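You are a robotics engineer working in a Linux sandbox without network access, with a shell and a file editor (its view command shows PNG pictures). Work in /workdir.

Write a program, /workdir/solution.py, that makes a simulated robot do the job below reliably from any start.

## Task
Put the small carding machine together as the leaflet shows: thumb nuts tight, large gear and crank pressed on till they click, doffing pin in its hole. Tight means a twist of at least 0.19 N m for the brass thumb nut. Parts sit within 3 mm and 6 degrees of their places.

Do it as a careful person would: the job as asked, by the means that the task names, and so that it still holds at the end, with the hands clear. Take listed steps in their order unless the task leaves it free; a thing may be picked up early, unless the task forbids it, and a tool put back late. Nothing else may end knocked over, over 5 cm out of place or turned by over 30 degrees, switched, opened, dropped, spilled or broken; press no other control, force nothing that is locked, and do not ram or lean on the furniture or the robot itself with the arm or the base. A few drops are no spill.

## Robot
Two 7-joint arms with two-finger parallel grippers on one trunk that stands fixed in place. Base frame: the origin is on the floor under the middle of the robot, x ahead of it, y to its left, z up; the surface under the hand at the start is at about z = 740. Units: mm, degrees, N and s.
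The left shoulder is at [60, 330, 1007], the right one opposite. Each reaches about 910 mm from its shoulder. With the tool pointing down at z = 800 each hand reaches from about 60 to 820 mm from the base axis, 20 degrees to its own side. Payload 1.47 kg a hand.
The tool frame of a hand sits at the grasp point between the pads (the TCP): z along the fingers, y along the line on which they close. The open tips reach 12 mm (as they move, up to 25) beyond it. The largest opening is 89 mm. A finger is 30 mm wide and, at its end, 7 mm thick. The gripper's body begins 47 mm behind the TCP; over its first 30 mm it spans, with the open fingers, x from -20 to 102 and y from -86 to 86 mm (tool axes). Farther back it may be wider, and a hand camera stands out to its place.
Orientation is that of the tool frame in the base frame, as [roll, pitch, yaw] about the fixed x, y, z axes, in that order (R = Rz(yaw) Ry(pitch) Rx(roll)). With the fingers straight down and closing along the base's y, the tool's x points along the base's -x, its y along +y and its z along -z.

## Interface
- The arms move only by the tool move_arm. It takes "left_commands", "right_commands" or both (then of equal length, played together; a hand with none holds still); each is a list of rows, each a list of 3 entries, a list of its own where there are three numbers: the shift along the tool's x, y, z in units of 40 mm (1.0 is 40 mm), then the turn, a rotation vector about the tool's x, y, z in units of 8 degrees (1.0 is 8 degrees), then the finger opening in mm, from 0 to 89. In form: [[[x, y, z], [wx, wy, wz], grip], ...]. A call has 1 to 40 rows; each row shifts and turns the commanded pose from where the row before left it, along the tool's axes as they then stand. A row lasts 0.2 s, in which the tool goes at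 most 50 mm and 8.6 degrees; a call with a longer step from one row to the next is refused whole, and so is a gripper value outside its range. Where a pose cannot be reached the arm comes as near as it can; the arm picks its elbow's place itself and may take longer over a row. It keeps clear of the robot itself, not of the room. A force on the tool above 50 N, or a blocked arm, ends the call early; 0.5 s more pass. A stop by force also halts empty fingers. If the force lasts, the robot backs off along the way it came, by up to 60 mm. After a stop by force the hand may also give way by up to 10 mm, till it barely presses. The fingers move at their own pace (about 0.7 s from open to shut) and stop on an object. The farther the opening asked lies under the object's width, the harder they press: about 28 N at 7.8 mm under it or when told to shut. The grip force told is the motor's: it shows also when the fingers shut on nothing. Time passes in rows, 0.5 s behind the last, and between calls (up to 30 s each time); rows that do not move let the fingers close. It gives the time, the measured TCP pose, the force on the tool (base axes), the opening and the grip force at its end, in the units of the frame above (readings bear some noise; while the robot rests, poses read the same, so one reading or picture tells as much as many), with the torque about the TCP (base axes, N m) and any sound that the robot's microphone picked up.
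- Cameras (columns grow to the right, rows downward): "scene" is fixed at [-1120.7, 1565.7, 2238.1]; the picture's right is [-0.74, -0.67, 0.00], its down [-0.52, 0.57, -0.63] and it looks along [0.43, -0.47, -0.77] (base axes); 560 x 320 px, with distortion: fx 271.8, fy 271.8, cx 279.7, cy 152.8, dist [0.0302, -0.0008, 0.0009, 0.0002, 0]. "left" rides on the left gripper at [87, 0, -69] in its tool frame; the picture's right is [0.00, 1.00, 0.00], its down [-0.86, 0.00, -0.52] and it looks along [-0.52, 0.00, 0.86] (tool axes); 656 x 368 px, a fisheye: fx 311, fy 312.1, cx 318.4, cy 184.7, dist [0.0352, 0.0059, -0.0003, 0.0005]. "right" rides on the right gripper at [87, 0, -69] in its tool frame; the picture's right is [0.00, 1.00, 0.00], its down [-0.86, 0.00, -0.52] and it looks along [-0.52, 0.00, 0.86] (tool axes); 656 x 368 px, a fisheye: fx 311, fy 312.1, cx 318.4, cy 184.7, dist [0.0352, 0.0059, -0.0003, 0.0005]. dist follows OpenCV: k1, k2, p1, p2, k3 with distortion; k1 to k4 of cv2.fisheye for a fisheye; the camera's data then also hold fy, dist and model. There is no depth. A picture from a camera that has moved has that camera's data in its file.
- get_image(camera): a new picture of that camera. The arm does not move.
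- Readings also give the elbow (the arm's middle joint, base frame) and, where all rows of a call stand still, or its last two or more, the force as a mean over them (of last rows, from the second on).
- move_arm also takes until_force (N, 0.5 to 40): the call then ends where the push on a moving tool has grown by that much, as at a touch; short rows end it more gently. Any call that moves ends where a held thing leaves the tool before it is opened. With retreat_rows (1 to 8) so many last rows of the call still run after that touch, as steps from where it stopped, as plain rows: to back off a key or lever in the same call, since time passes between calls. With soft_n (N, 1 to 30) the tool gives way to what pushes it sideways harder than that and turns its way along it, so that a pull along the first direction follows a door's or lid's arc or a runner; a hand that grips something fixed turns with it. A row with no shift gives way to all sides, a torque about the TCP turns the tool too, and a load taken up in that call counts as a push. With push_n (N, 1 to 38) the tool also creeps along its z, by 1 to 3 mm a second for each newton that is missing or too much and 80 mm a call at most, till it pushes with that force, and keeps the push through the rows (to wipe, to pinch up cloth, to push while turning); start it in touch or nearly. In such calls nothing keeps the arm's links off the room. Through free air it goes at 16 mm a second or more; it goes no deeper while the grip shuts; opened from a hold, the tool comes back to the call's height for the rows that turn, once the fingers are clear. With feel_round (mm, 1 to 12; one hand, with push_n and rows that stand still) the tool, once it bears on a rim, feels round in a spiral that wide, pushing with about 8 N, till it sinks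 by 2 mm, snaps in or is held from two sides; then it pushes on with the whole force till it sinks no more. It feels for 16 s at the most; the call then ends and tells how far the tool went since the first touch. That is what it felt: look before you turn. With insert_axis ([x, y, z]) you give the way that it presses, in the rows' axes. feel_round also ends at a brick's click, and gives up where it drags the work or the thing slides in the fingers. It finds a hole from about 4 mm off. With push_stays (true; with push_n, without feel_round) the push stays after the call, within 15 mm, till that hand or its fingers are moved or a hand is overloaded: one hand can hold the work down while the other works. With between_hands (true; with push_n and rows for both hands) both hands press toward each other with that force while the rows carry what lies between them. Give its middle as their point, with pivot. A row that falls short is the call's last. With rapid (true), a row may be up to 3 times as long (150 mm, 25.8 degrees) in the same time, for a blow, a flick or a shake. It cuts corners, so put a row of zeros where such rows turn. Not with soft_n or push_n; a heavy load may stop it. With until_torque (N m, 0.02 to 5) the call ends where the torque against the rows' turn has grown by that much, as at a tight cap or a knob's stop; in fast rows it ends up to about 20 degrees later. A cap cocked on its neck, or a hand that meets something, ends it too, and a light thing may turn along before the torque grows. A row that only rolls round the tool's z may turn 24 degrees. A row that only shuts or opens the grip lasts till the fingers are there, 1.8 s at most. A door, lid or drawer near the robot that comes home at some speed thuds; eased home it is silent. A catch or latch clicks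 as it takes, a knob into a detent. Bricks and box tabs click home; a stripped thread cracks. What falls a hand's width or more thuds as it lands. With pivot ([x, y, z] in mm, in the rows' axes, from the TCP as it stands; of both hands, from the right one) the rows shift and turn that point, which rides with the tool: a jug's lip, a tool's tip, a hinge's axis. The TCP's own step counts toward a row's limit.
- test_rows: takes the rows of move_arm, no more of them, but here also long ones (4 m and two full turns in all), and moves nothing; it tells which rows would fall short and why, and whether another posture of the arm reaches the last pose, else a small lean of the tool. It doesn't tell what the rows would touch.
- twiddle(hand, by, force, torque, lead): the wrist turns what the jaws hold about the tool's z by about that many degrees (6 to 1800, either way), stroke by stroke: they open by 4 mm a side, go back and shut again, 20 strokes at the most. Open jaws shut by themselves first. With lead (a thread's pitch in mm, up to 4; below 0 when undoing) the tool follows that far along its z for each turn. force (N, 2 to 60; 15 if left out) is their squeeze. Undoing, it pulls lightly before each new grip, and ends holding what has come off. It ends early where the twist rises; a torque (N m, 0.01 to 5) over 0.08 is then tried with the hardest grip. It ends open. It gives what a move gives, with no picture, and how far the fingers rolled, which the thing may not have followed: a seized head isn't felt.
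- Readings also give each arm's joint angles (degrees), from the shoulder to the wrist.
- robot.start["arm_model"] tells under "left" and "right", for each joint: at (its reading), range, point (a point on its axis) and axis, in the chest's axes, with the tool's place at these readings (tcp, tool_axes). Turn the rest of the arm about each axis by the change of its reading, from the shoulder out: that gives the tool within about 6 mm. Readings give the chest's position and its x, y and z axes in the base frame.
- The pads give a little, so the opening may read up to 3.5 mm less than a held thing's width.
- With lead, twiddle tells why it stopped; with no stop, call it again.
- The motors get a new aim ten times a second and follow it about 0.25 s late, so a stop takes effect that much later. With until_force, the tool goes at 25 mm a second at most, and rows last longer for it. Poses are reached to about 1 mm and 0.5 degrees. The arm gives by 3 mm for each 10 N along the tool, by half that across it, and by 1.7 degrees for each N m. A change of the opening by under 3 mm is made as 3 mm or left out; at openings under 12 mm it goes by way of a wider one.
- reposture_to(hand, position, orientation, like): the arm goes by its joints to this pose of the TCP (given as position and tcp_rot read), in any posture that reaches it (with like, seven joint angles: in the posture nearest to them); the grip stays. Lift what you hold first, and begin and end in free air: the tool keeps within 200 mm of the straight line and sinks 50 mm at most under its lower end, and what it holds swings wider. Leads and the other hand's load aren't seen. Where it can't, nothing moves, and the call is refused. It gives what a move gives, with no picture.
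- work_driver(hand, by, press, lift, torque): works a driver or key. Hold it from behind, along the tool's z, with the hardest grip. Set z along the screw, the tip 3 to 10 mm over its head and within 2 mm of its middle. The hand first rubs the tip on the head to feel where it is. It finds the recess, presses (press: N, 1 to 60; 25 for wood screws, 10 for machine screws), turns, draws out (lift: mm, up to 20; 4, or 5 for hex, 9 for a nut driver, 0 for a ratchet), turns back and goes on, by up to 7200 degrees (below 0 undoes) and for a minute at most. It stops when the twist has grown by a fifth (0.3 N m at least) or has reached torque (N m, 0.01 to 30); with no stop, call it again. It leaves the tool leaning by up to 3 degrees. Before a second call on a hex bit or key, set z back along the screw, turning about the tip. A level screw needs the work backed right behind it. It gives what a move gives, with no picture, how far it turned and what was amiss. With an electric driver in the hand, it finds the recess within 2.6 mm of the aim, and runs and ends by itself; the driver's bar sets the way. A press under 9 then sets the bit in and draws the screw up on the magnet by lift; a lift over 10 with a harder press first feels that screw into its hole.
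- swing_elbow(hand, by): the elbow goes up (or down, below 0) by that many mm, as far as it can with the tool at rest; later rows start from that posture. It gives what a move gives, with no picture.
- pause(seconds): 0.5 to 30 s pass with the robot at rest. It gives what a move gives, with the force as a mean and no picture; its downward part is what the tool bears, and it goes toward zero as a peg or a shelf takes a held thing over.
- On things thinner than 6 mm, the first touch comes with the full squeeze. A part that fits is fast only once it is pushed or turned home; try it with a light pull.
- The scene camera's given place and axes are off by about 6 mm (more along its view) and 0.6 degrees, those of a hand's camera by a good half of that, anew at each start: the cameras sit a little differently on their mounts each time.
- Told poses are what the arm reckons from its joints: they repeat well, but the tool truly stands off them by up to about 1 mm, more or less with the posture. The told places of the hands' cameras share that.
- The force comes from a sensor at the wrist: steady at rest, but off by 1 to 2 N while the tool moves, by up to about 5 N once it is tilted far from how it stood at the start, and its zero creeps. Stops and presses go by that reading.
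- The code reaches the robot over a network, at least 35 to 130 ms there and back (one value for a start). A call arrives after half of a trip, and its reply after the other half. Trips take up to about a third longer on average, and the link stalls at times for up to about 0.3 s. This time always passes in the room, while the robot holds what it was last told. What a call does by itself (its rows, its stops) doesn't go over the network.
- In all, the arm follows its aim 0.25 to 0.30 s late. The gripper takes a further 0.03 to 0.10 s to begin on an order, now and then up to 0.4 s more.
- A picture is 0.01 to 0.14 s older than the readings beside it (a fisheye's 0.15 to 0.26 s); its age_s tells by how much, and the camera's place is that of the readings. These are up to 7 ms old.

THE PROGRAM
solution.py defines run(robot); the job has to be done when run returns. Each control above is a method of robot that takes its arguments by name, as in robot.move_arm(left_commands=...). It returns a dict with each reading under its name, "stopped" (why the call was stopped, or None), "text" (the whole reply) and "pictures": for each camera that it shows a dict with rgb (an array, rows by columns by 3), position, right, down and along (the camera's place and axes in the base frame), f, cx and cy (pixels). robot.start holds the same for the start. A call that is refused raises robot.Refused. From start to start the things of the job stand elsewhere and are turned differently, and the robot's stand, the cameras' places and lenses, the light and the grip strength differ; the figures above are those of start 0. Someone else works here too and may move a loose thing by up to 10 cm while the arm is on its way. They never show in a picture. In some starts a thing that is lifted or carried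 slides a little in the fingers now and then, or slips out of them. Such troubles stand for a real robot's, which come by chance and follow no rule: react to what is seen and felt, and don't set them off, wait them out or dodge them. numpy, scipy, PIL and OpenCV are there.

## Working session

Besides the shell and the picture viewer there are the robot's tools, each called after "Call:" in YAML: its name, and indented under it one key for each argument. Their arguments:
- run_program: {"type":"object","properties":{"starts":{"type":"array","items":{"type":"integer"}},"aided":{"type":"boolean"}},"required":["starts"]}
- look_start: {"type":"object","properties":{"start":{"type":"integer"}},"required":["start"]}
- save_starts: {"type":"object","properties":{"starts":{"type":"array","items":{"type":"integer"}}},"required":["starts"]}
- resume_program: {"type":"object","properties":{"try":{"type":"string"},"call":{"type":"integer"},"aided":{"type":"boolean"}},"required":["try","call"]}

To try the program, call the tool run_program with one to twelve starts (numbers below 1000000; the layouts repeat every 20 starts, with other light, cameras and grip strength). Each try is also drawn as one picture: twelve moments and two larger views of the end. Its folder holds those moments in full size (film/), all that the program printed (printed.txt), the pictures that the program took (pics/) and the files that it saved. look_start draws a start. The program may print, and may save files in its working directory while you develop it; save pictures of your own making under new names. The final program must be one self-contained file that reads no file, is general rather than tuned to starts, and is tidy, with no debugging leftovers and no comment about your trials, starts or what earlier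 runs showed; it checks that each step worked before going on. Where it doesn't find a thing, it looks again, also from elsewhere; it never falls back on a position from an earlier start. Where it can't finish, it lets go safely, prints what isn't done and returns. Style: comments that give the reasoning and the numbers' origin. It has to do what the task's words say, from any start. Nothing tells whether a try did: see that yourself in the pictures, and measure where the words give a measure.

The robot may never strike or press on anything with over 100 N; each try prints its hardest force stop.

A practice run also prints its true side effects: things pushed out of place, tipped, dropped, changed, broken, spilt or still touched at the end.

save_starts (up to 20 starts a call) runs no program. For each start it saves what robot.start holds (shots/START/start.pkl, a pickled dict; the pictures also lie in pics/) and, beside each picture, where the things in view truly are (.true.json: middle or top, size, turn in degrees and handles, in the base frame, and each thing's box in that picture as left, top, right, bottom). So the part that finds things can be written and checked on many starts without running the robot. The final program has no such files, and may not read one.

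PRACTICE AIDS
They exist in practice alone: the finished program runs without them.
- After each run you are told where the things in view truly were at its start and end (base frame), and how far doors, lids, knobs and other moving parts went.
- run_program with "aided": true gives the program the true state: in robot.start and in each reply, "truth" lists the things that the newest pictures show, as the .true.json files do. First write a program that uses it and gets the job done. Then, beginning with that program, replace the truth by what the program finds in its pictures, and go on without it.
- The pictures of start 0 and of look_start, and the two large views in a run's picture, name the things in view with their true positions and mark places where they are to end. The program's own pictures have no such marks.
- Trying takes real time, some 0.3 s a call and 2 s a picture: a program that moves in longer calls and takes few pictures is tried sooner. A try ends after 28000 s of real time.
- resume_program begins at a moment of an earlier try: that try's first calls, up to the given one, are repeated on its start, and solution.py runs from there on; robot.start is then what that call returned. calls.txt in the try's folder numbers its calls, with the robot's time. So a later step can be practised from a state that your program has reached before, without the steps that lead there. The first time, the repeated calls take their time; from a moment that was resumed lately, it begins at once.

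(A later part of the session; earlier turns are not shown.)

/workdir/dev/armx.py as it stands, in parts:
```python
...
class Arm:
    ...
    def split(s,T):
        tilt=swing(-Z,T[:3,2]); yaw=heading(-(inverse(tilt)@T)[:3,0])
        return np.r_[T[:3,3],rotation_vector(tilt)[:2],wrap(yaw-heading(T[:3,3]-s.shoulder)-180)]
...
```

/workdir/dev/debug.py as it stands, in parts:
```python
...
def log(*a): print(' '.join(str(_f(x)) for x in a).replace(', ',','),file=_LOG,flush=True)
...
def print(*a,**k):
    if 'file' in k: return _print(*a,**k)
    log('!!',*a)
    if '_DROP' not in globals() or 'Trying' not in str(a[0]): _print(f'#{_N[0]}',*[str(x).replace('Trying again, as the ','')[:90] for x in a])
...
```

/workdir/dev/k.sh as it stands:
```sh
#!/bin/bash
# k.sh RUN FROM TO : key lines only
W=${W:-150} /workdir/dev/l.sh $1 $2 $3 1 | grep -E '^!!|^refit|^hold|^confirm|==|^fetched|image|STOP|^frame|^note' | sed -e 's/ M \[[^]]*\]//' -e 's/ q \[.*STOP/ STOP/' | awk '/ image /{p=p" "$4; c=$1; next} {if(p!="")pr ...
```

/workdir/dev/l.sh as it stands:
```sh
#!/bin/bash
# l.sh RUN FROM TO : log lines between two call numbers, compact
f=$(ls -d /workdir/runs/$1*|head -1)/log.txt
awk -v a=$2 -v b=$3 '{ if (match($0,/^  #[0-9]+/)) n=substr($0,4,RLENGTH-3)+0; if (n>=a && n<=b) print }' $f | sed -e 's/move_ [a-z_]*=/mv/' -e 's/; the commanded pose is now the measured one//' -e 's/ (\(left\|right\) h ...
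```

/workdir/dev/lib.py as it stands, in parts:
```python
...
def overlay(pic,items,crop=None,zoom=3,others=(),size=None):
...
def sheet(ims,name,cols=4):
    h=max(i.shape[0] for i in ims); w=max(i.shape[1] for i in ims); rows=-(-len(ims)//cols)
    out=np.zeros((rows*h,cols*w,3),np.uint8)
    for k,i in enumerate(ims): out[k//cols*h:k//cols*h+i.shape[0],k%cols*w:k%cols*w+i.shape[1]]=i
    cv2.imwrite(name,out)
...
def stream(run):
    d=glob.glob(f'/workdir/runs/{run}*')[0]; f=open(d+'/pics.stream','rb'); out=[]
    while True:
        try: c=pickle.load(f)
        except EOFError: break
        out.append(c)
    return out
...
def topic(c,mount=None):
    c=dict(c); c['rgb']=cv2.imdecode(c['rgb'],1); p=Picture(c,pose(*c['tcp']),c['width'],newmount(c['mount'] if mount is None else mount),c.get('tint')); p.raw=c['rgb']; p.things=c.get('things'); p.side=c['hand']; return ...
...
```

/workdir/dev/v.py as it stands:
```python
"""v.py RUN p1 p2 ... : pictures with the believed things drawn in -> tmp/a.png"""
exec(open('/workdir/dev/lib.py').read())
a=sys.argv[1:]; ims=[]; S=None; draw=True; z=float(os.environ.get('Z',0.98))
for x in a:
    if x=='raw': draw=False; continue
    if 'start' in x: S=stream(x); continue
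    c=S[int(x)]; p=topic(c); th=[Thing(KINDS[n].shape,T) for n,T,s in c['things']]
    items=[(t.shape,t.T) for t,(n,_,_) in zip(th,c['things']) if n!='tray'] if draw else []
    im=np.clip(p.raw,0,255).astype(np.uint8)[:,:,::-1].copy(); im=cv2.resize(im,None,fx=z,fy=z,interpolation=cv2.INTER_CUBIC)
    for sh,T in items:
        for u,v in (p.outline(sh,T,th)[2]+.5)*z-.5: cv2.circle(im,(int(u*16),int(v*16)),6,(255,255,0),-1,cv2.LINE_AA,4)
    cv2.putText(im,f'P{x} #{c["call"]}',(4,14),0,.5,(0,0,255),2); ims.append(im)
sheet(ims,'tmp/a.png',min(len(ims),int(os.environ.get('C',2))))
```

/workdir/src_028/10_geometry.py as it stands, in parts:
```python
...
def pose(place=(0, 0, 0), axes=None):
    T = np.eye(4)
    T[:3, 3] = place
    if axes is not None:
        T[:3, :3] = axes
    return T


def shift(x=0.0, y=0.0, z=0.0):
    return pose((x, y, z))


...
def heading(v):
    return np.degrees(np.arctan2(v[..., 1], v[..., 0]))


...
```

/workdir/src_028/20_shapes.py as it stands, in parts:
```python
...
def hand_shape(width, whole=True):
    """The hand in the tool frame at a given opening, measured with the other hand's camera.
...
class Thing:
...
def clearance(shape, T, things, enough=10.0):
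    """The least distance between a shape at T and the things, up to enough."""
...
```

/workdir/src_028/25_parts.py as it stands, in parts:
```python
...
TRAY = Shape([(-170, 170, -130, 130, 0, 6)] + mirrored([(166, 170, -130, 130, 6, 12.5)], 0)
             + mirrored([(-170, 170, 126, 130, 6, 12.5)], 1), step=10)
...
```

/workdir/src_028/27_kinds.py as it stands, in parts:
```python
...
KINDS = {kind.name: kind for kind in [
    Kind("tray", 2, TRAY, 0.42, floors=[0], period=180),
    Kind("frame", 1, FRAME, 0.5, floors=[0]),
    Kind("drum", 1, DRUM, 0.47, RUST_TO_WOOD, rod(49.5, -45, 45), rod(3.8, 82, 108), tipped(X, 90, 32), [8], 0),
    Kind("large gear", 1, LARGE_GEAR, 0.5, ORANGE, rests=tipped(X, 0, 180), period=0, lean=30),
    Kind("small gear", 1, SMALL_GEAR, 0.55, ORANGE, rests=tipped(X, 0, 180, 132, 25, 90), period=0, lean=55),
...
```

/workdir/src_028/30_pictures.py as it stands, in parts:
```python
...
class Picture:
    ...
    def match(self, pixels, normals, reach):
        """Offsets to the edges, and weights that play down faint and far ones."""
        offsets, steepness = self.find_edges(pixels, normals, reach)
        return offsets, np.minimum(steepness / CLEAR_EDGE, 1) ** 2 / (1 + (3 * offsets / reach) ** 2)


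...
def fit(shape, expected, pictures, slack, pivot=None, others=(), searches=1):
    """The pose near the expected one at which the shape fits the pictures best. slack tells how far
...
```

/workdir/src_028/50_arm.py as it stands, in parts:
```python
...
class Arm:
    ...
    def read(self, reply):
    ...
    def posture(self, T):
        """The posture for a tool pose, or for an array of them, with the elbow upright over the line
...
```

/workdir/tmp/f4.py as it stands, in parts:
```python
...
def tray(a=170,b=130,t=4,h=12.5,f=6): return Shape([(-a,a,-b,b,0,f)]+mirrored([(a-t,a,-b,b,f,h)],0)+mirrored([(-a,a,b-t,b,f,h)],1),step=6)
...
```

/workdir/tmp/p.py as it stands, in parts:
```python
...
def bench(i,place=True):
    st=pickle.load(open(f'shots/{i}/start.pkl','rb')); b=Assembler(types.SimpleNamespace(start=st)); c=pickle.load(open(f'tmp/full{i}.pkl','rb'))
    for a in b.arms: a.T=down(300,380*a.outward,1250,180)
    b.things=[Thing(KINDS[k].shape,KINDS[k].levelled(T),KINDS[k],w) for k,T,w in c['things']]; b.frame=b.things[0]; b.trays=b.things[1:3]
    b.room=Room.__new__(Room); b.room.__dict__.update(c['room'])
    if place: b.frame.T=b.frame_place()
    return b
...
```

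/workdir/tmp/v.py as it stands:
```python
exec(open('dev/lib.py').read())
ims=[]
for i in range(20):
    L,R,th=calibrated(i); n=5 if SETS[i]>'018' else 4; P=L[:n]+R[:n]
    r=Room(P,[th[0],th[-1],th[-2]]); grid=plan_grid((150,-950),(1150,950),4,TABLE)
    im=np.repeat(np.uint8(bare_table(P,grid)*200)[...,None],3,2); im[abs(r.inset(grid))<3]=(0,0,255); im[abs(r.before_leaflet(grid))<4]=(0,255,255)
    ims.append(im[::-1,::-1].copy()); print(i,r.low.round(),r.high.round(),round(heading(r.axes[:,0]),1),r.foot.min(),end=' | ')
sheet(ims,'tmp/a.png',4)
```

```bash
cd /workdir && dev/k.sh 028_start165 620 710 | cut -c1-190;  W=200 dev/l.sh 028_start165 645 657
```

```text
fetched nut left final True tilt 0 goal <[440.8,211.8,842.1] hx24.1 z[-0,-0,1]>
(#626 P106) hold nut [0.05,-0,-0.08] [-0.02,-0.08,0] agree [0.83,0.83] frame 0.38
(#639 P107 P108) confirm nut [-0.2,0.6,0.1,0.2,0.2,-0] w 0.45
confirm nut [-0.8,1.1,-0.2,0.7,2.1,-0] w 0.47
== STEP 13 nut call 639 real 2268 cpu 118
(#647 P109 P110) refit nut True <[305.1,340.3,744.6] hx-131.8 z[-0.515,0.461,0.722]> by [0.2,0.5,-0.1,1.9,-3.5,-0.8] w 0.63 [0.65,0.61]
(#651 P111) refit nut True <[305.3,340.2,744.9] hx-132.5 z[-0.509,0.467,0.723]> by [0.2,-0,0.3,0,0.1,-0.7] w 0.6 [0.64,0.6,0.54]
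!! Trying again,as the fingers met something on their way to the nut.
(#665 P112 P113) frame left True <[532.8,141.5,740] hx-6 z[-0,-0,1]> by [-0.2,0.6,0,-0,-0,-0] w 0.72
(#674 P114 P115) refit nut True <[305.2,340.3,745.1] hx-132.3 z[-0.514,0.467,0.72]> by [-0.1,0.1,0.2,-0.2,-0.2,0.3] w 0.65 [0.64,0.63]
(#678 P116) refit nut True <[305.3,340.3,745.2] hx-132.7 z[-0.511,0.471,0.719]> by [0,0,0.1,-0,-0,-0.4] w 0.6 [0.64,0.62,0.53]
!! Trying again,as the fingers met something on their way to the nut.
(#691 P117 P118) frame left True <[532.9,141.5,740] hx-5.9 z[-0,-0,1]> by [0.1,0,0,0,-0,0] w 0.69
(#700 P119 P120) refit nut True <[305,340.2,744.6] hx-132.6 z[-0.509,0.468,0.722]> by [-0.3,-0.1,-0.6,0.2,0.2,0.1] w 0.62 [0.62,0.59]
(#704 P121) refit nut True <[305.1,340.3,744.9] hx-132.7 z[-0.509,0.47,0.721]> by [0.1,0,0.3,-0,-0,-0.1] w 0.59 [0.62,0.58,0.55]
  #706 t1548 l mv7 until_f=5 [297.4,359.2,784.8] [159.6,4.8,-22] F [0,0.4,-0.2] w 31.7 0 STOP 5
!! STOPPED at step 13 the fingers met something on their way to the nut
  #645 t1430 l repos [301,343.6,842.1] [-179.9,-0.1,-31.6] F [-0.2,1,-1.4] w 38.9 0.1 q [-3,-37,0,171,0,46,-35]
  #646 t1431 l mv2 [301,343.6,842.1] [-179.9,-0.1,-31.6] F [-0.1,1.2,-1.4] w 38.9 0.1 q [-3,-37,0,171,0,46,-35]
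refit nut True <[305.1,340.3,744.6] hx-131.8 z[-0.515,0.461,0.722]> by [0.2,0.5,-0.1,1.9,-3.5,-0.8] w 0.63 [0.65,0.61]
  #648 t1448 l repos [302.3,356.3,842.7] [-176.3,9.8,64.8] F [-0.5,0.9,-1.4] w 38.9 0.1 q [-11,-27,0,164,7,53,49]
  #649 t1450 l repos [303.9,368.7,842.3] [-159.7,-4.9,158.8] F [0,1.5,-1.2] w 38.9 0 q [-20,-18,1,157,15,60,131]
  #650 t1452 l mv3 [303,367.9,815.1] [-159.6,-5,158.9] F [0,1.2,-1.1] w 32 0 q [-20,-14,2,158,16,54,130]
refit nut True <[305.3,340.2,744.9] hx-132.5 z[-0.509,0.467,0.723]> by [0.2,-0,0.3,0,0.1,-0.7] w 0.6 [0.64,0.6,0.54]
  #652 t1453 l mv3 [299.5,362.1,793.8] [-159.9,-5.4,158.3] F [0,1.6,-0.8] w 32 0.1 q [-19,-11,2,160,17,49,129]
  #653 t1454 l mv7 until_f=5 [297.7,359.5,785] [-159.9,-5.2,158.4] F [-0.2,1.3,-0.8] w 32 0 q [-19,-10,3,161,18,46,128] STOP 5: touch
!! Trying again,as the fingers met something on their way to the nut.
  #654 t1456 l mv2 [297.7,359.1,785.6] [-159.9,-5.2,158.4] F [-0.3,0.8,-0.5] w 38 0.2 q [-19,-10,3,161,18,47,128]
  #655 t1458 l mv11 until_f=10 [306.9,372.1,827.5] [-159.9,-5.1,158.4] F [-0.2,1.5,-0.9] w 38 0 q [-20,-15,2,157,15,56,130]
  #656 t1460 l mv3 [306.7,372.2,877.6] [-159.6,-5,158.5] F [-0.2,1,-1.3] w 38 0.1 q [-21,-22,1,153,13,67,132]
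  #657 t1462 l repos [353.8,324.5,892.3] [-163.1,7.6,104.9] F [-0.3,1.6,-1.2] w 38 0.1 q [-9,-16,3,145,11,67,92]
```

```bash
cd /workdir && C=2 Z=0.9 python3 dev/v.py 028_start165 109 110 111 121; W=200 dev/l.sh 028_start165 678 681;  W=200 dev/l.sh 028_start165 283 312 | sed -e 's/ q \[.*STOP/ STOP/' -e 's/ q \[.*//'
```

```text
refit nut True <[305.3,340.3,745.2] hx-132.7 z[-0.511,0.471,0.719]> by [0,0,0.1,-0,-0,-0.4] w 0.6 [0.64,0.62,0.53]
  #679 t1500 l mv3 [298.9,361.6,794.3] [159.4,4.8,-21.9] F [-0.1,0.8,-0.7] w 32 0.1 q [-17,-11,0,160,17,49,-52]
  #680 t1502 l mv7 until_f=5 [296.6,359.1,785] [159.4,4.8,-21.9] F [-0.8,1.5,-0.2] w 32 0.2 q [-16,-10,0,161,18,46,-52] STOP 5: touch
!! Trying again,as the fingers met something on their way to the nut.
  #681 t1503 l mv2 [297,359.1,785.4] [159.4,4.8,-22.1] F [-0.7,0,0.6] w 37.6 0.1 q [-16,-10,0,161,18,47,-52]
hold pan [-0.19,0.04,0.07] [0.02,0.07,0.08] agree [0.73,0.75] frame 0.4
  #284 t446 l mv5 [391.5,158,869.8] [179.7,0,84.1] F [-0.1,0.9,-1.2] w 2.9 25
     rel [0.7,0.6,41.2,0.1,-0.3,0.3]
  #285 t448 l mv16 until_f=3.5 [392.1,157.7,863.4] [179.7,-0.1,84.2] F [-0.5,0.6,0.9] w 2.9 24.8 STOP 6: touch
     rel [1.3,0.6,34.8,0.2,-0.3,0.4]
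  #286 t449 l mv4 [390.7,159.2,865.9] [-179.7,0,83.7] F [-0.3,0.8,-1.1] w 2.9 25.3
     rel [-0.6,1.4,36.8,0.1,0.3,-0.1]
  #287 t450 l mv14 until_f=3.5 [391,159.9,863.9] [-180,0.5,83.7] F [0,0.8,-0.1] w 2.9 25.3 STOP 4: touch
     rel [-0.2,1.8,35.1,-0.4,0,-0.1]
  #288 t452 l mv5 [390.9,155.6,866.4] [-180,-0.2,83.6] F [0.1,1,-1.4] w 2.9 25.2
     rel [0.1,-2.1,37.6,0.3,0,-0.2]
  #289 t453 l mv14 until_f=3.5 [391.2,155.8,863.5] [179.8,0.1,83.6] F [-0.4,1.2,0] w 2.9 25.1 STOP 4: touch
     rel [0.6,-2.1,34.8,-0,-0.2,-0.2]
  #290 t455 l mv5 [390.3,160.4,866.8] [180,0,84.1] F [0,0.6,-1.3] w 2.9 25.7
     rel [-1,2.9,38,0.1,0,0.3]
  #291 t456 l mv15 until_f=3.5 [390.9,160.7,862.9] [179.9,-0.4,84.2] F [-0.3,0.7,0] w 2.9 25.3 STOP 5: touch
     rel [-0.3,3.6,34.2,0.5,-0.1,0.4]
  #292 t458 l mv6 [391.1,154.4,866.1] [-179.6,0.2,83.6] F [0,1.1,-1.4] w 2.9 25.2
     rel [0.2,-3.5,36.9,-0.1,0.4,-0.2]
  #293 t460 l mv14 until_f=3.5 [391.2,154.3,863.1] [-180,0.6,83.7] F [-0.1,1,0] w 2.9 25 STOP 4: touch
     rel [0.6,-3.8,34.3,-0.5,0,-0.1]
  #294 t462 l mv7 [390.7,162.3,866.4] [-179.8,0.1,83.6] F [0.1,1.2,-1.1] w 2.9 25.5
     rel [-0.9,4.4,37.4,-0,0.2,-0.2]
  #295 t463 l mv14 until_f=3.5 [391.8,162.1,863.3] [180,0,83.6] F [0.4,0.9,0.1] w 2.9 24.9 STOP 4: touch
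     rel [0.3,4.3,34.5,0.1,0,-0.2]
  #296 t465 l mv8 [390.1,153.6,866] [-179.7,0.1,84.1] F [0,1,-1.2] w 2.9 24.6
     rel [-0.6,-3.9,36.9,-0,0.3,0.3]
  #297 t466 l mv14 until_f=3.5 [390.2,153.5,863.5] [180,0.3,84.1] F [-0.1,1.3,-0.2] w 2.9 25.4 STOP 4: touch
     rel [-0.3,-4.2,34.7,-0.2,0,0.3]
  #298 t468 l mv4 [390.1,153.5,889.1] [-179.8,-0.2,84.1] F [0.2,1.1,-1.2] w 2.9 24.8
hold pan [-0.03,0.02,0.01] [-0.04,0.11,-0] agree [0.78,0.78] frame 0.44
  #300 t470 l mv5 [391,158.1,869.4] [-179.9,0.3,83.6] F [0.3,0.8,-1] w 2.9 25.1
     rel [-0.1,0.1,40.5,-0.1,0.1,-0.2]
  #301 t471 l mv16 until_f=3.5 [391.4,157.8,863.6] [-180,0.2,83.6] F [0.4,1,0.3] w 2.9 25 STOP 6: touch
     rel [0.4,-0.1,34.8,-0,-0,-0.2]
  #302 t473 l mv4 [390.4,159.3,866] [-179.9,0.3,83.6] F [0.3,0.9,-1.2] w 2.9 24.9
     rel [-0.8,1.2,37.1,-0.1,0.1,-0.2]
  #303 t474 l mv14 until_f=3.5 [391.4,159.1,863.5] [179.9,0.2,83.9] F [0.3,1,0.5] w 2.9 25 STOP 4: touch
     rel [0.4,1.4,34.8,-0,-0.1,0.1]
  #304 t476 l mv4 [390.2,156.9,866] [-180,0.3,83.8] F [0.1,1,-1.1] w 2.9 25.3
     rel [-0.7,-1,37.2,-0.1,-0,-0]
  #305 t479 l mv14 until_f=3.5 [391.2,156.4,841.9] [180,0.3,83.9] F [0.1,1.1,-0.6] w 2.9 25.2
     rel [0.4,-1.3,13.1,-0.1,-0,0.1]
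  #306 t481 l mv9 until_f=4.9 [391.7,155.9,830.6] [179.1,0.3,83.9] F [-0.2,0.9,-0.2] w 2.9 24.9 STOP 9: touch
     rel [1.5,-1.8,2.5,-0.1,-0.9,0.1]
  #307 t483 l mv5 until_f=3 [390.6,157.3,830.3] [179.1,0.3,83.9] F [-0.1,0.5,0.4] w 2.9 25.1 STOP 5: touch
     rel [0.3,-0.5,2.2,-0.1,-0.9,0.1]
  #308 t484 l mv2 [390.8,157.2,830.3] [179.1,0.3,83.8] F [0.3,1.3,-0.2] w 12.1 0
  #309 t486 l mv5 [390,157.4,875.3] [179.1,0.3,83.9] F [0,1,-0.2] w 12.1 0.1
  #310 t488 l repos [438.6,152.3,938.2] [-179.9,-0.3,9.7] F [0.1,0.9,-0.3] w 12.1 0
  #311 t489 l mv2 [438.4,152.4,937.9] [-179.8,-0.2,9.8] F [0.1,1.3,-0.2] w 12.1 0
```

View /workdir/tmp/a.png

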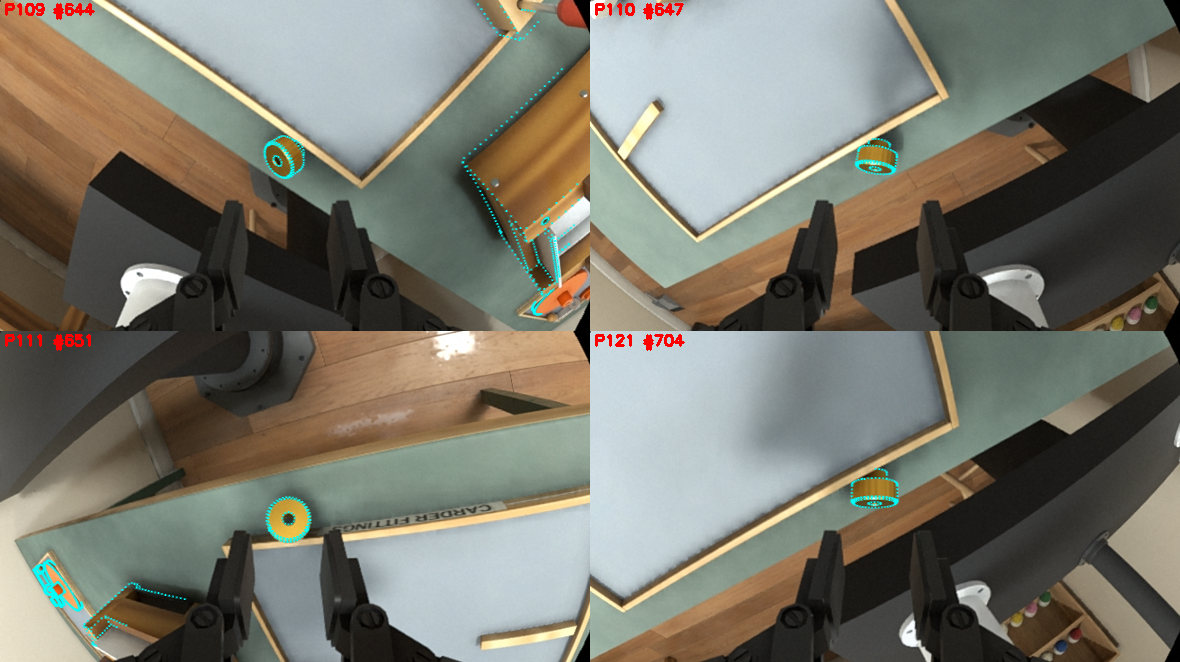

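```bash
cd /workdir && cat > tmp/t1.py <<'E'
exec(open('dev/lib.py').read())
np.set_printoptions(precision=1,suppress=True,linewidth=200)
S=stream('028_start165'); P=[topic(S[p]) for p in (109,110,111)]
th=[Thing(KINDS[n].shape,T,KINDS[n]) for n,T,s in S[111]['things']]; tray=th[1]
nut=min((t for t in th if t.kind.name=='nut'),key=lambda t:t.T[0,3])
T=pose([297.7,359.5,785],Rotation.from_euler('xyz',[-159.9,-5.2,158.4],degrees=True).as_matrix())
for d in (0,6,12): print(d,[round(clearance(hand_shape(32),T@shift(0,0,d),[o],30),1) for o in (tray,nut)])
U=fit(TRAY,tray.T,P,np.array([5,5,0,0,0,2]),others=th[:1]+th[2:]); print(tray.T[:3,3],heading(tray.T[:3,0]),U[:3,3],heading(U[:3,0]))
print(TRAY.boxes)
for d in (0,6,12): print(d,round(clearance(hand_shape(32),T@shift(0,0,d),[Thing(TRAY,U)],30),1))
sheet([overlay(p,[(TRAY,tray.T),(hand_shape(32,whole=False),T)],crop=(200,60,260,260),size=400) for p in P],'tmp/a.png',3)
E
python3 tmp/t1.py; cat src/20_shapes.py | sed -n '/def finger_tip/,$p'; cat src/25_parts.py
```

```text
0 [np.float64(0.4), np.float64(3.6)]
6 [np.float64(0.1), np.float64(2.1)]
12 [np.float64(0.1), np.float64(2.1)]
[482.9 414.9 740. ] 0.0356129778503876 [483.5 414.9 740. ] 0.05270835441803602
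[[[-170.   170. ]
  [-130.   130. ]
  [   0.     6. ]]

 [[ 166.   170. ]
  [-130.   130. ]
  [   6.    12.5]]

 [[-170.  -166. ]
  [-130.   130. ]
  [   6.    12.5]]

 [[-170.   170. ]
  [ 126.   130. ]
  [   6.    12.5]]

 [[-170.   170. ]
  [-130.  -126. ]
  [   6.    12.5]]]
0 0.4
6 0.2
12 0.2
def finger_tip(width):
    """How far the tips reach beyond the TCP. They swing on links 55 mm long, which gives the
    12 mm at the full opening and the 25 mm at most that the robot's data name."""
    return np.sqrt(55 ** 2 - (width / 2 - 9) ** 2) - 30


@functools.lru_cache(maxsize=None)
def hand_shape(width, whole=True):
    """The hand in the tool frame at a given opening, measured with the other hand's camera.
    Unless whole, only what its own camera can see: fingers, links (as steps) and palm."""
    tip, inner = finger_tip(width), width / 2
    finger = [(-15, 15, inner, inner + 7, tip - 44, tip), (-10, 10, inner, inner + 14, tip - 44, tip - 8),
              (-16, 16, inner, inner + 16, -50, tip - 42)]
    joint, knuckle = np.array([inner + 16, tip - 42]), np.array([55 + 0.36 * width, -35 - 0.38 * width])
    for k in (1, 2, 3):
        out, back = joint + (knuckle - joint) * (k / 3, (k - 0.8) / 3)
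        finger.append((-12, 12, inner, out, -80, back))
    body = [(-22, 22, -52, 52, -80, -47)]
    if whole:
        body += [(-37, 37, -52, 52, -160, -70), (72, 112, -18, 18, -105, -66), (37, 90, -8, 8, -135, -90),
                 (-60, -30, -20, 20, -130, -78), (-50, 50, -50, 50, -290, -160)]
    return Shape(mirrored(finger, 1) + body)


# The wide open fingers' outline as their own camera sees it, in the tool frame. Its points are set
# close, so that it outweighs the far things in a calibration.
FINGERS = Shape(lines=mirrored([(15.3, 15.3, 52.2, 52.2, -4, 8), (15.3, 15.3, 47.4, 51.2, 9.9, 9.9),
                                (-12, 12, 44.9, 44.9, 10.5, 10.5), (-14.9, -14.9, 44.9, 44.9, -14, 7)], 1), step=0.15)


class Thing:
    def __init__(self, shape, T, kind=None, worth=0.0):
        self.shape, self.T, self.kind = shape, T, kind
        self.worth = worth  # how well the pictures bore it out
        self.seat = None  # its pose in the frame, once it is built in
        self.upset = False  # whether it may lie in another way than it was packed
        self.fast = False  # whether it is tightened or clicked home, as far as it needs that

    @property
    def middle(self):
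        return apply(self.T, self.shape.middle)

    @property
    def top(self):
        return apply(self.T, self.shape.skin)[:, 2].max()


def clearance(shape, T, things, enough=10.0):
    """The least distance between a shape at T and the things, up to enough."""
    least, back = enough, inverse(T)
    for thing in things:
        if shape.distance(apply(back, [thing.middle]))[0] < thing.shape.radius + least:
            points = apply(back @ thing.T, thing.shape.skin).T.copy()
            for bounds in np.stack([shape.low, shape.high], 1)[None], shape.bounds:
                low, high = bounds[..., :1] - max(least, 0), bounds[..., 1:] + max(least, 0)
                points = points[:, ((points > low) & (points < high)).all(1).any(0)]
            if points.size:
                least = min(least, shape.distance(points.T).min())
    return least


# ----------------------------------------------------------------------------
# The kit, measured from pictures. The frame's x runs from the pan's end to the
# drum's, the gears go on its -y side, and its z starts at the table. Round
# parts have their axis along z; the others have their origin under their middle.
# ----------------------------------------------------------------------------

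WALL_Y, WALL_TOP, ROLLER_X, DRUM_X, SHAFT_Z = 61.0, 84.3, -19.0, 60.0, 78.0
STUDS_X, STUD_TOP, PIN_X, RAIL_TOP = (-99.0, 140.0), 105.3, -143.0, 96.3

FRAME = Shape(
    mirrored([(-159.7, 159.7, 52, 69.8, 0, 62.2), (-159.7, -31.5, 52, 69.8, 62.2, WALL_TOP),
              (-6.4, 47.4, 52, 69.8, 62.2, WALL_TOP), (72.5, 159.7, 52, 69.8, 62.2, WALL_TOP)], 1)
    + [(-159.7, -147, -52, 52, 8.6, 60.3), (-147, -135, -52, 52, 8.6, 50.2), (-60, -47, -52, 52, 25, 50.2),
       (-47, -43, -52, 52, 25, 53.3), (138, 158, -52, 52, 8.6, 35.3), (-159.7, 159.7, -52, 52, 6, 8.6)],
    [(x, y, 2.5, WALL_TOP, STUD_TOP) for x in STUDS_X for y in (-WALL_Y, WALL_Y)],
    [(PIN_X, WALL_Y, 2.8, WALL_TOP)], step=6)
TRAY = Shape([(-170, 170, -130, 130, 0, 6)] + mirrored([(166, 170, -130, 130, 6, 12.5)], 0)
             + mirrored([(-170, 170, 126, 130, 6, 12.5)], 1), step=10)
RACK = Shape([(-12, 12, -51, 51, 0, 24.4)], step=4)
BLOCK = Shape([(-11.8, 11.8, -12.4, 12.4, 0, 9.3)] + mirrored(mirrored(
    [(6, 11.8, 0, 12.4, 9.3, 22), (11.8, 15.8, 9.5, 12.4, 0, 22)], 1), 0), step=2)
PAN = Shape([(-49, 49, -50.8, 50.8, 0, 2.8), (-49, -46.2, -50.8, 50.8, 2.8, 42)]
            + mirrored([(-46.2, 30, 49, 50.8, 2.8, 14.2)], 1), step=4)
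ROLLER = Shape(rods=[(0, 0, 18, -45, 45), (0, 0, 4.4, -79, 75), (0, 0, 3.8, 75, 93)], step=3)
DRUM = Shape(rods=[(0, 0, 49.5, -45, 45), (0, 0, 4.4, -79, 75), (0, 0, 3.8, 75, 108)], step=4)
RAIL = Shape([(-131, 131, -8.8, 8.8, 0, 12)], holes=[
    (s * x, 0, r, z) for s in (-1, 1) for x, r in ((119.5, 3.5), (39.5, 4.2)) for z in (0, 12)], step=4)
NUT = Shape(rods=[(0, 0, 13, 7.2, 17.2), (0, 0, 12, 17.2, 18.2), (0, 0, 7.2, 0, 7.2)],
            holes=[(0, 0, 3.6, 0), (0, 0, 3.6, 18.2)], step=2)
SMALL_GEAR = Shape(rods=[(0, 0, 19.4, 0, 8), (0, 0, 10.6, 8, 17.8)], holes=[(0, 0, 4, 0), (0, 0, 4, 17.8)], step=2)
LARGE_GEAR = Shape(rods=[(0, 0, 60.4, 0, 8), (0, 0, 12.7, 8, 27.7)], holes=[(0, 0, 4, 0), (0, 0, 4, 27.7)], step=3)
CRANK = Shape([(0, 60, -7.1, 7.1, 0, 6)], [(0, 0, 11.8, 0, 15.8), (52, 0, 8, 10, 55)],
              [(0, 0, 4, 0), (0, 0, 4, 15.8)], step=2)
POST = Shape(rods=[(0, 0, 6.9, 10.5, 60), (0, 0, 3.4, 0, 70)], step=2)
BRUSH = Shape([(-11, 11, -74, 74, 13, 26), (-7, 7, -45, 45, 0, 13)],
              holes=[(0, y, 4.5, z) for y in (-WALL_Y, WALL_Y) for z in (13, 26)], step=3)
PIN = Shape(rods=[(0, 0, 2.5, 0, 58), (0, 0, 6.7, 58, 80), (0, 0, 8.3, 80, 118)], step=2.5)
```

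View /workdir/tmp/a.png

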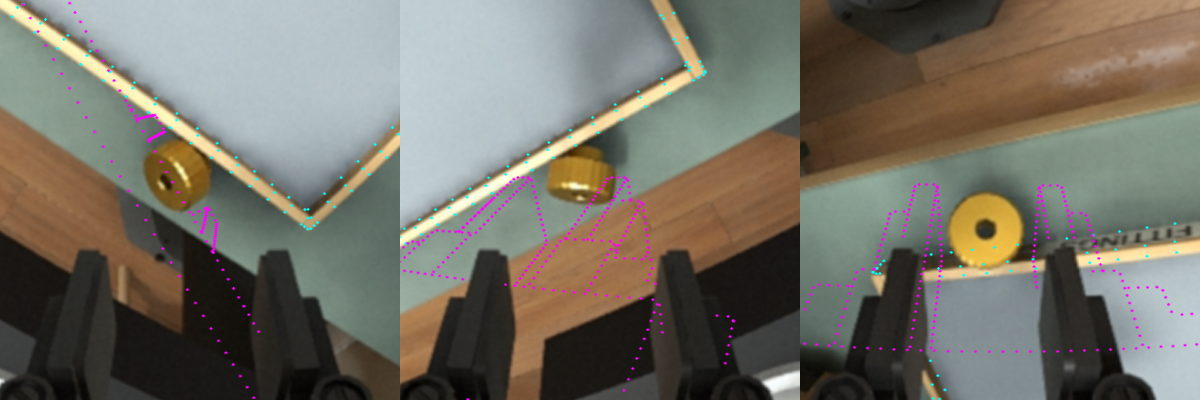

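```bash
cd /workdir && sed -n '1,/^def finger_tip/p' src/20_shapes.py; grep -n "skin" src/*.py | grep -v "^src/20" | cut -c1-170
```

```text
# ----------------------------------------------------------------------------
# Shapes: unions of boxes and of rods along z. They give the edges that are
# matched in pictures, tell what hides what, and keep the hands off things.
# ----------------------------------------------------------------------------

class Shape:
    def __init__(self, boxes=(), rods=(), holes=(), lines=(), step=2.5):
        """boxes: (x0, x1, y0, y1, z0, z1); rods: (x, y, radius, z0, z1); holes: (x, y, radius, z) of
        their mouths; lines: bare edges, as boxes with one length; step: between the points on edges."""
        self.boxes = np.sort(np.array(boxes, float).reshape(-1, 3, 2), axis=2)
        self.rods = np.array(rods, float).reshape(-1, 5)
        self.holes = np.array(holes, float).reshape(-1, 4)
        self.lines = np.sort(np.array(lines, float).reshape(-1, 3, 2), axis=2)
        self.step = step
        around = [[(x - r, x + r), (y - r, y + r), (z0, z1)] for x, y, r, z0, z1 in self.rods]
        self.bounds = np.concatenate([self.boxes, self.lines, np.array(around).reshape(-1, 3, 2)])
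        self.low, self.high = self.bounds[..., 0].min(0), self.bounds[..., 1].max(0)
        self.middle = (self.low + self.high) / 2
        self.radius = np.linalg.norm(self.high - self.low) / 2
        self.corners = np.array([c for bound in self.bounds for c in itertools.product(*bound)])

    def _along(self, a, b):
        n = max(2, int(np.linalg.norm(np.subtract(b, a)) / self.step + 0.37))
        return np.asarray(a, float) + (np.arange(n)[:, None] + 0.5) / n * np.subtract(b, a)

    def _ring(self, x, y, r, z):
        n = max(12, int(2 * np.pi * r / self.step))
        t = np.arange(n) * 2 * np.pi / n
        out = np.stack([np.cos(t), np.sin(t), 0 * t], 1)
        return out * r + (x, y, z), out

    def edges(self):
        found = []

        def add_if_creased(points, u, v):
            # At a crease, one or three of the four quadrants round the edge are solid.
            solid = sum(self.distance(points + 0.2 * (i * u + j * v)) < 0 for i in (-1, 1) for j in (-1, 1))
            found.append(np.hstack([points, np.cross(u, v) + 0 * points])[solid % 2 == 1])

        for box in self.boxes:
            for k in range(3):
                u, v = (k + 1) % 3, (k + 2) % 3
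                for at_u, at_v in itertools.product(box[u], box[v]):
                    ends = np.zeros((2, 3))
                    ends[:, k], ends[:, u], ends[:, v] = box[k], at_u, at_v
                    add_if_creased(self._along(*ends), np.eye(3)[u], np.eye(3)[v])
        for x, y, r, z0, z1 in self.rods:
            for z in (z0, z1):
                add_if_creased(*self._ring(x, y, r, z), Z)
        for hole in self.holes:
            points, out = self._ring(*hole)
            found.append(np.hstack([points, np.cross(Z, out)]))
        for a, b in self.lines.transpose(0, 2, 1):
            points = self._along(a, b)
            found.append(np.hstack([points, unit(b - a) + 0 * points]))
        return np.concatenate(found)

    def skin(self):
        """Points all over the surface, some 4 mm apart."""
        def spread(a, b):
            return np.linspace(a, b, int((b - a) / 4 + 0.37) + 2)
        points = [np.stack(np.meshgrid(*[spread(*side) for side in box]), -1).reshape(-1, 3) for box in self.boxes]
        for x, y, r, z0, z1 in self.rods:
            for z in spread(z0, z1):
                for radius in (spread(0, r) if z in (z0, z1) else [r]):
                    t = np.linspace(0, 2 * np.pi, int(radius * np.pi / 2) + 7)[1:]
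                    points.append(np.stack([x + radius * np.cos(t), y + radius * np.sin(t), z + 0 * t], 1))
        points = np.concatenate(points)
        return points[self.distance(points) > -0.1]

    def distance(self, points):
        """Distance of points from the surface; below zero inside."""
        p = np.ascontiguousarray(np.transpose(points))
        beyond = [np.maximum(box[:, :1] - p, p - box[:, 1:]) for box in self.boxes]
        beyond += [np.array([np.hypot(p[0] - x, p[1] - y) - r, np.maximum(z0 - p[2], p[2] - z1)])
                   for x, y, r, z0, z1 in self.rods]
        return np.min([np.sqrt((np.maximum(d, 0) ** 2).sum(0)) + np.minimum(d.max(0), 0) for d in beyond], 0)

    def hides(self, points, eye, grow=-0.15):
        """Which points lie behind this shape (grown by so much), as seen from eye."""
        hidden = np.zeros(len(points), bool)
        p = np.ascontiguousarray(points.T)
        d = eye[:, None] - p
        d[np.abs(d) < 1e-9] = 1e-9
        for box in self.boxes:
            a, b = (box[:, :1] - grow - p) / d, (box[:, 1:] + grow - p) / d
            hidden |= np.maximum(np.minimum(a, b).max(0), 0) < np.minimum(np.maximum(a, b).min(0), 1)
        flat = d[0] ** 2 + d[1] ** 2
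        for x, y, r, z0, z1 in self.rods:
            u, v = p[0] - x, p[1] - y
            mid = -(u * d[0] + v * d[1]) / flat
            half = np.sqrt(np.maximum(mid ** 2 - (u ** 2 + v ** 2 - (r + grow) ** 2) / flat, 0))
            a, b = (z0 - grow - p[2]) / d[2], (z1 + grow - p[2]) / d[2]
            hidden |= (np.maximum(np.maximum(np.minimum(a, b), mid - half), 0)
                       < np.minimum(np.minimum(np.maximum(a, b), mid + half), 1))
        return hidden

    def outline(self, eye):
        """Rows of (point, direction) along all edges and all rods' sides, as seen from eye."""
        found = [self.edges]
        for x, y, r, z0, z1 in self.rods:
            far = np.hypot(eye[0] - x, eye[1] - y)
            if far > 1.5 * r:
                toward = np.array([eye[0] - x, eye[1] - y, 0]) / far
                for side in (-1, 1):
                    out = toward * r / far + side * np.cross(Z, toward) * np.sqrt(1 - (r / far) ** 2)
                    points = self._along((x, y, z0), (x, y, z1)) + r * out
                    found.append(np.hstack([points, Z + 0 * points]))
        return np.concatenate(found)


def mirrored(boxes, axis):
    """The boxes and their mirror images along one axis."""
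    sign = np.ones(6)
    sign[2 * axis:2 * axis + 2] = -1
    return [*boxes, *(np.array(box) * sign for box in boxes)]


def finger_tip(width):
src/27_kinds.py:38:        return moved(R, -Z * apply(R, self.shape.skin)[:, 2].min())
src/35_search.py:29:    heights = apply(rest, kind.painted.skin)[:, 2]
src/35_search.py:61:        points = apply(T, kind.painted.skin[::1 + len(kind.painted.skin) // 300])
src/35_search.py:87:    if min(apply(found, kind.shape.skin)[:, 2].min() - TABLE, clearance(kind.shape, found, trays, 0)) < -2:
src/35_search.py:112:            or np.mean(other.shape.distance(apply(inverse(other.T) @ thing.T, thing.shape.skin[::5])) < 1) > 0.45)
src/35_search.py:122:    height = min(apply(thing.T, thing.shape.skin)[:, 2].min() - TABLE, clearance(thing.shape, thing.T, others))
src/45_grasps.py:58:    skin = apply(thing.T, thing.shape.skin[::1 + len(thing.shape.skin) // 1500])
src/45_grasps.py:59:    cells = np.unique((skin - thing.middle) @ thing.T[:3, :3] // 20, axis=0, return_inverse=True)[1].ravel()
src/45_grasps.py:64:    for centre in [thing.middle] + [skin[cells == cell].mean(0) for cell in set(cells)]:
src/45_grasps.py:65:        x, y, z = np.moveaxis((skin[np.linalg.norm(skin - centre, axis=1) < 45] - centre) @ turns[:, :3, :3], -1, 0)
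src/60_bench.py:63:            lowest = apply(T @ inverse(held), kind.shape.skin)[:, 2].min()
src/60_bench.py:113:        corners = apply(T, shape.corners if len(shape.boxes) else shape.skin[::7])
src/60_bench.py:170:            points = apply(thing.T, thing.shape.skin[::1 + len(thing.shape.skin) // 30])
src/60_bench.py:306:            points = apply(thing.T, thing.shape.skin)
src/60_bench.py:327:        points = apply_each(turned, thing.shape.skin[::1 + len(thing.shape.skin) // 60]) + grid[:, None, None]
```

```bash
cd /workdir && dev/k.sh 028_start168 640 760 | cut -c1-190;  W=260 dev/l.sh 028_start168 686 703 1 | sed -e 's/ F \[[^]]*\]//' -e 's/ M \[[^]]*\]//';  W=260 dev/l.sh 028_start162 400 412 1 | sed -e 's/ F \[[^]]*\]//' -e 's/ M \[[^]]*\]//'
```

```text
(#640 P109) refit nut True <[354.8,287.2,745.8] hx105.8 z[-0,-0,1]> by [1.3,1.4,0.2,4.9,-0.9,105.8] w 0.5 [0.49,0.48]
(#643 P110) refit nut True <[354.9,287.2,745.9] hx105.8 z[-0,-0,1]> by [0.1,-0,0.1,0,-0,-0] w 0.49 [0.49,0.48,0.45]
fetched nut left final True tilt 0.22 goal <[358,91.3,842.1] hx110 z[0,-0,1]>
(#652 P111) hold nut [0.35,-0.03,-0.22] [-0.01,-0.14,0] agree [0.8,0.8] frame 0.54
(#665 P112 P113) confirm nut [0,-0.1,-0.2,-0.2,0.1,0] w 0.48
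confirm nut [-0.2,-0.3,-0.6,-1.5,0.8,-0] w 0.49
== STEP 13 nut call 665 real 2457 cpu 229
(#673 P114 P115) refit nut True <[264.7,283.5,744.1] hx-101.9 z[-0.675,0.143,0.724]> by [0.1,0.2,-1.5,-1.3,-0.6,2.8] w 0.66 [0.63,0.66]
(#689 P116 P117) frame right True <[462.5,38.6,740] hx4.9 z[0,-0,1]> by [0.5,-0.5,0,0,-0,-0.1] w 0.71
(#697 P118 P119) refit nut True <[265.7,284,745.1] hx-101 z[-0.686,0.133,0.715]> by [0.9,0.5,1,-0.1,-0.7,1] w 0.6 [0.57,0.58]
!! Trying again,as the right arm did not get through: out of reach.
(#720 P120 P121) frame left True <[461.7,39.1,740] hx4.8 z[0,-0,1]> by [-0.7,0.6,0,0,0,-0.1] w 0.67
(#730 P122 P123) refit nut True <[264.8,283.8,744.5] hx-102.2 z[-0.676,0.146,0.723]> by [-0.8,-0.2,-0.7,0.1,0.6,-1.3] w 0.69 [0.66,0.69]
(#746 P124 P125) frame right True <[462.5,38.6,740] hx4.9 z[0,-0,1]> by [0.8,-0.5,0,-0,0,0.1] w 0.69
(#754 P126 P127) refit nut True <[266,283.9,745.2] hx-101.5 z[-0.686,0.14,0.714]> by [1.1,0.1,0.8,-0.1,-0.7,0.7] w 0.64 [0.6,0.64]
!! Trying again,as the right arm did not get through: out of reach.
  #686 image right P116 None
  #687 t1554 r repos [461.6,39.2,950] [-180,-0.1,127.5] w 13.9 0.1 q [38,15,5,101,-1,64,-84] ely -248
  #688 t1555 r mv2 [461.6,39.1,950] [-180,-0.1,127.5] w 13.9 0 q [38,15,5,101,-1,64,-84] ely -248
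  #689 image right P117 None
frame right True <[462.5,38.6,740] hx4.9 z[0,-0,1]> by [0.5,-0.5,0,0,-0,-0.1] w 0.71
  #690 t1558 r repos [389.6,108.5,937.2] [-179.9,-0.1,120.7] w 13.9 0 q [46,17,8,101,-2,63,-66] ely -229
  #691 t1559 r repos [318.1,177.6,924.1] [179.9,0.3,113.9] w 13.9 0 q [62,21,2,97,-1,62,-50] ely -193
  #692 t1560 r repos [246.6,246.9,912.3] [180,0.1,107.1] w 13.9 0.1 q [69,29,4,86,-2,64,-34] ely -152
  #693 t1562 r mv6 [245.4,246.8,840.9] [-179.9,0.1,107.2] w 13.9 0.1 q [70,34,2,92,-1,55,-34] ely -135
  #694 image right P118 None
  #695 t1566 r repos [233.9,208.9,842] [-179.8,-0.2,37.1] w 13.9 0 q [73,26,-1,104,1,50,34] ely -162
  #696 t1567 r mv2 [233.7,209.1,841.9] [-179.8,-0.2,37.2] w 13.9 0.1 q [73,26,-1,104,1,50,34] ely -162
  #697 image right P119 None
refit nut True <[265.7,284,745.1] hx-101 z[-0.686,0.133,0.715]> by [0.9,0.5,1,-0.1,-0.7,1] w 0.6 [0.57,0.58]
  #698 t1577 r repos [230.3,226.6,842.1] [171,6.4,62.5] w 13.9 0 q [75,35,1,88,-9,66,17] ely -125
  #699 t1578 r repos [227.5,243.8,842.4] [165.4,16.5,86.9] w 13.9 0.1 q [79,44,1,73,-18,78,-3] ely -93
  #700 reposture_to REFUSED it found no way there; nothing moved
  #701 t1579 r mv6 [227.4,245.6,841.7] [165.2,17.6,89.3] w 37.9 0.1 q [80,45,1,72,-18,79,-5] ely -90 right hand out of reach,approached as far as the arm can: row 1 (row 1: the arm would meet the other arm; short by 3 mm and
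!! Trying again,as the right arm did not get through: out of reach.
  #702 t1581 r repos [234.9,184.3,882.2] [165,15,80.6] w 37.9 0.1 q [77,29,1,90,-17,75,2] ely -145
  #703 t1582 r repos [241.5,122.7,921.4] [165.5,12.7,71.8] w 37.9 0.1 q [75,16,0,104,-14,74,7] ely -204
  #400 t640 r mv4 [493.3,-9.2,864.9] [179.9,-7.9,84.7] w 7.6 27.9 q [31,17,4,115,7,43,-55] ely -258
     rel [-0.8,-2,34.8,-0.1,-0.1,0.1]
  #401 t641 r mv13 until_f=3.5 [493.8,-8.8,863.1] [179.9,-7.9,84.7] w 7.6 27.6 q [31,17,4,115,7,43,-55] ely -257 STOP 4: touch
     rel [-0.3,-1.6,33,-0.1,-0.1,0.1]
  #402 t643 r mv5 [494.7,-4.8,866] [-179.9,-8.1,84.2] w 7.6 27.7 q [31,17,4,114,7,44,-54] ely -257
     rel [0.9,2.6,36.2,0.1,0.1,-0.4]
  #403 t646 r mv14 until_f=3.5 [494.2,-4.8,849.7] [179.9,-8.1,84.6] w 7.6 28.3 q [31,18,4,115,7,41,-55] ely -253 STOP 11: touch
     rel [-0.1,2.5,19.9,0.1,-0.1,-0]
  #404 t648 r mv6 [493.5,-6.6,852.7] [-179.8,-8.1,84.5] w 7.6 28.1 q [31,18,4,115,7,42,-55] ely -255
     rel [-0.6,0.7,22.9,0.1,0.2,-0.1]
  #405 t649 r mv4 [493.3,-6.9,852.5] [180,-8.6,84.7] w 7.6 28.1 q [30,18,5,116,8,41,-56] ely -256
     rel [-1,0.4,23.5,0.6,0,0.1]
  #406 t650 r mv7 until_f=3.5 [493.9,-8.2,851.2] [-180,-8.6,84.9] w 7.6 28 q [30,18,5,116,8,41,-56] ely -256 STOP 4: touch
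     rel [-0.6,-0.8,22.2,0.6,0,0.3]
  #407 t652 r mv6 [494.2,-4.7,854.3] [-179.9,-8.2,84.8] w 7.6 28.2 q [31,18,4,115,7,42,-55] ely -254
     rel [-0.6,2.6,24.7,0.2,0.1,0.2]
  #408 t654 r mv8 until_f=3.5 [494.5,-4.7,852.8] [-179.9,-8.2,84.8] w 7.6 28.3 q [31,18,5,115,7,42,-55] ely -254 STOP 3: touch
     rel [-0.3,2.7,23.2,0.2,0.1,0.2]
  #409 t656 r mv7 [493.4,-7.1,856.1] [179.9,-8.3,84.4] w 7.6 27.7 q [30,18,5,116,7,42,-55] ely -256
     rel [-0.4,0.2,26.7,0.3,-0.1,-0.2]
  #410 t657 r mv5 [493,-7.3,856.6] [179.7,-8.6,84.8] w 7.6 28 q [30,17,5,116,8,41,-56] ely -257
     rel [-1.3,0,27.6,0.6,-0.3,0.1]
!! Trying again,as the right arm did not get through: out of reach.
  #411 t660 r mv10 until_f=15 [494,-13.6,896.3] [180,-7.8,84.6] w 7.6 27.5 q [30,14,4,114,7,48,-55] ely -267
  #412 t663 r mv4 until_f=9 [494,-13.4,956.5] [180,-7.8,84.6] w 7.6 28.3 q [29,10,5,108,6,57,-54] ely -277
```

```bash
cd /workdir && grep -h -o "row [0-9]*: [a-z ]*" runs/02*/log.txt | sed 's/row [0-9]*: //' | sort | uniq -c; cat > tmp/t2.py <<'E'
import sys; A=sys.argv[1:]; sys.argv=sys.argv[:1]
exec(open('tmp/p.py').read().split("if __name__")[0])
import re
np.set_printoptions(precision=0,suppress=True,linewidth=200)
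b=bench(0,False); R=[]
for f in glob.glob('runs/02[4-8]*/log.txt'):
    for l in open(f):
        m=re.match(r'  #(\d+) t\d+ ([lr]) \w+ .*?\[(.*?)\] \[(.*?)\] F.* q \[(.*?)\]',l)
        if m and len(m[3].split(','))==3: R.append((f[5:17],int(m[1]),m[2],np.array(m[3].split(','),float),np.array(m[4].split(','),float),'would meet' in l,l[-150:]))
for side,arm in zip('lr',b.arms):
    r=[x for x in R if x[2]==side]; T=np.tile(np.eye(4),(len(r),1,1)); T[:,:3,3]=[x[3] for x in r]; T[:,:3,:3]=Rotation.from_euler('xyz',[x[4] for x in r],degrees=True).as_matrix()
    P=arm.posture(T); other=arm.shoulder*(1,-1,1); d=np.linalg.norm(P.wrist-other,axis=1); seen=set()
    for k in np.argsort(d)[:300]:
        if (r[k][0],r[k][5]) not in seen and len(seen)<5: seen.add((r[k][0],r[k][5])); print(side,r[k][:2],r[k][5],round(d[k]),P.wrist[k])
    seen=set()
    for k in np.argsort(P.wrist[:,0])[:300]:
        if (r[k][0],r[k][5]) not in seen and len(seen)<5: seen.add((r[k][0],r[k][5])); print(' x',side,r[k][:2],r[k][5],round(d[k]),P.wrist[k],P.reach[k].round())
    for k,x in enumerate(r):
        if x[5]: print('MEET',x[:3],P.wrist[k],round(d[k]),x[6].strip())
E
python3 tmp/t2.py
```

```text
      5 joint 
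      1 the arm is stretched
      8 the arm would meet the other arm
l ('028_start176', 779) False 319 [ 298. -117.  999.]
l ('028_start172', 669) False 327 [ 309. -117. 1003.]
l ('028_start169', 613) False 328 [ 309. -116. 1002.]
l ('027_start159', 1406) False 341 [ 147.   -8. 1074.]
l ('025_start113', 179) False 350 [ 212.  -43. 1138.]
 x l ('027_start159', 1406) False 341 [ 147.   -8. 1074.] 355.0
 x l ('027_start156', 938) False 663 [ 181.  310. 1132.] 175.0
 x l ('027_start153', 794) False 543 [ 183.  196. 1063.] 191.0
 x l ('028_start168', 669) False 654 [ 184.  302. 1120.] 170.0
 x l ('028_start170', 467) False 644 [ 205.  289. 1109.] 182.0
MEET ('025_start126', 86, 'l') [ 279.   60. 1068.] 451 9] ely 275 left hand out of reach,approached as far as the arm can: row 3 (row 3: the arm would meet the other arm; short by 11.0 mm and 0.0 degrees)
MEET ('025_start126', 87, 'l') [ 279.   60. 1068.] 451 49] ely 275 left hand out of reach,approached as far as the arm can: row 1 (row 1: the arm would meet the other arm; short by 9.0 mm and 0.0 degrees)
MEET ('025_start126', 93, 'l') [ 278.   61. 1104.] 458 47] ely 288 left hand out of reach,approached as far as the arm can: row 9 (row 9: the arm would meet the other arm; short by 4.0 mm and 0.0 degrees)
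r ('028_start168', 701) True 153 [ 158.  246. 1091.]
r ('028_start168', 699) False 159 [ 161.  242. 1092.]
r ('025_start118', 584) False 348 [ 331.  124. 1079.]
r ('025_start115', 1154) False 364 [ 237.   25. 1095.]
r ('024_start104', 478) False 379 [ 381.  129. 1027.]
 x r ('025_start130', 359) False 432 [  73. -102. 1022.] 229.0
 x r ('028_start168', 757) True 202 [ 154.  165. 1077.] 509.0
 x r ('028_start168', 699) False 159 [ 161.  242. 1092.] 587.0
 x r ('025_start115', 1162) False 784 [ 217. -304. 1440.] 462.0
 x r ('025_start126', 94) False 865 [ 222. -366. 1494.] 515.0
MEET ('028_start168', 701, 'r') [ 158.  246. 1091.] 153 5] ely -90 right hand out of reach,approached as far as the arm can: row 1 (row 1: the arm would meet the other arm; short by 3.0 mm and 5.0 degrees)
MEET ('028_start168', 757, 'r') [ 154.  165. 1077.] 202 ely -141 right hand out of reach,approached as far as the arm can: row 2 (row 2: the arm would meet the other arm; short by 10.0 mm and 7.0 degrees)
MEET ('028_start168', 758, 'r') [ 155.  165. 1077.] 203 ] ely -141 right hand out of reach,approached as far as the arm can: row 1 (row 1: the arm would meet the other arm; short by 9.0 mm and 7.0 degrees)
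MEET ('028_start168', 814, 'r') [ 155.  162. 1078.] 205 ely -143 right hand out of reach,approached as far as the arm can: row 2 (row 2: the arm would meet the other arm; short by 10.0 mm and 8.0 degrees)
MEET ('028_start168', 815, 'r') [ 155.  163. 1078.] 205 ely -143 right hand out of reach,approached as far as the arm can: row 1 (row 1: the arm would meet the other arm; short by 11.0 mm and 8.0 degrees)
```

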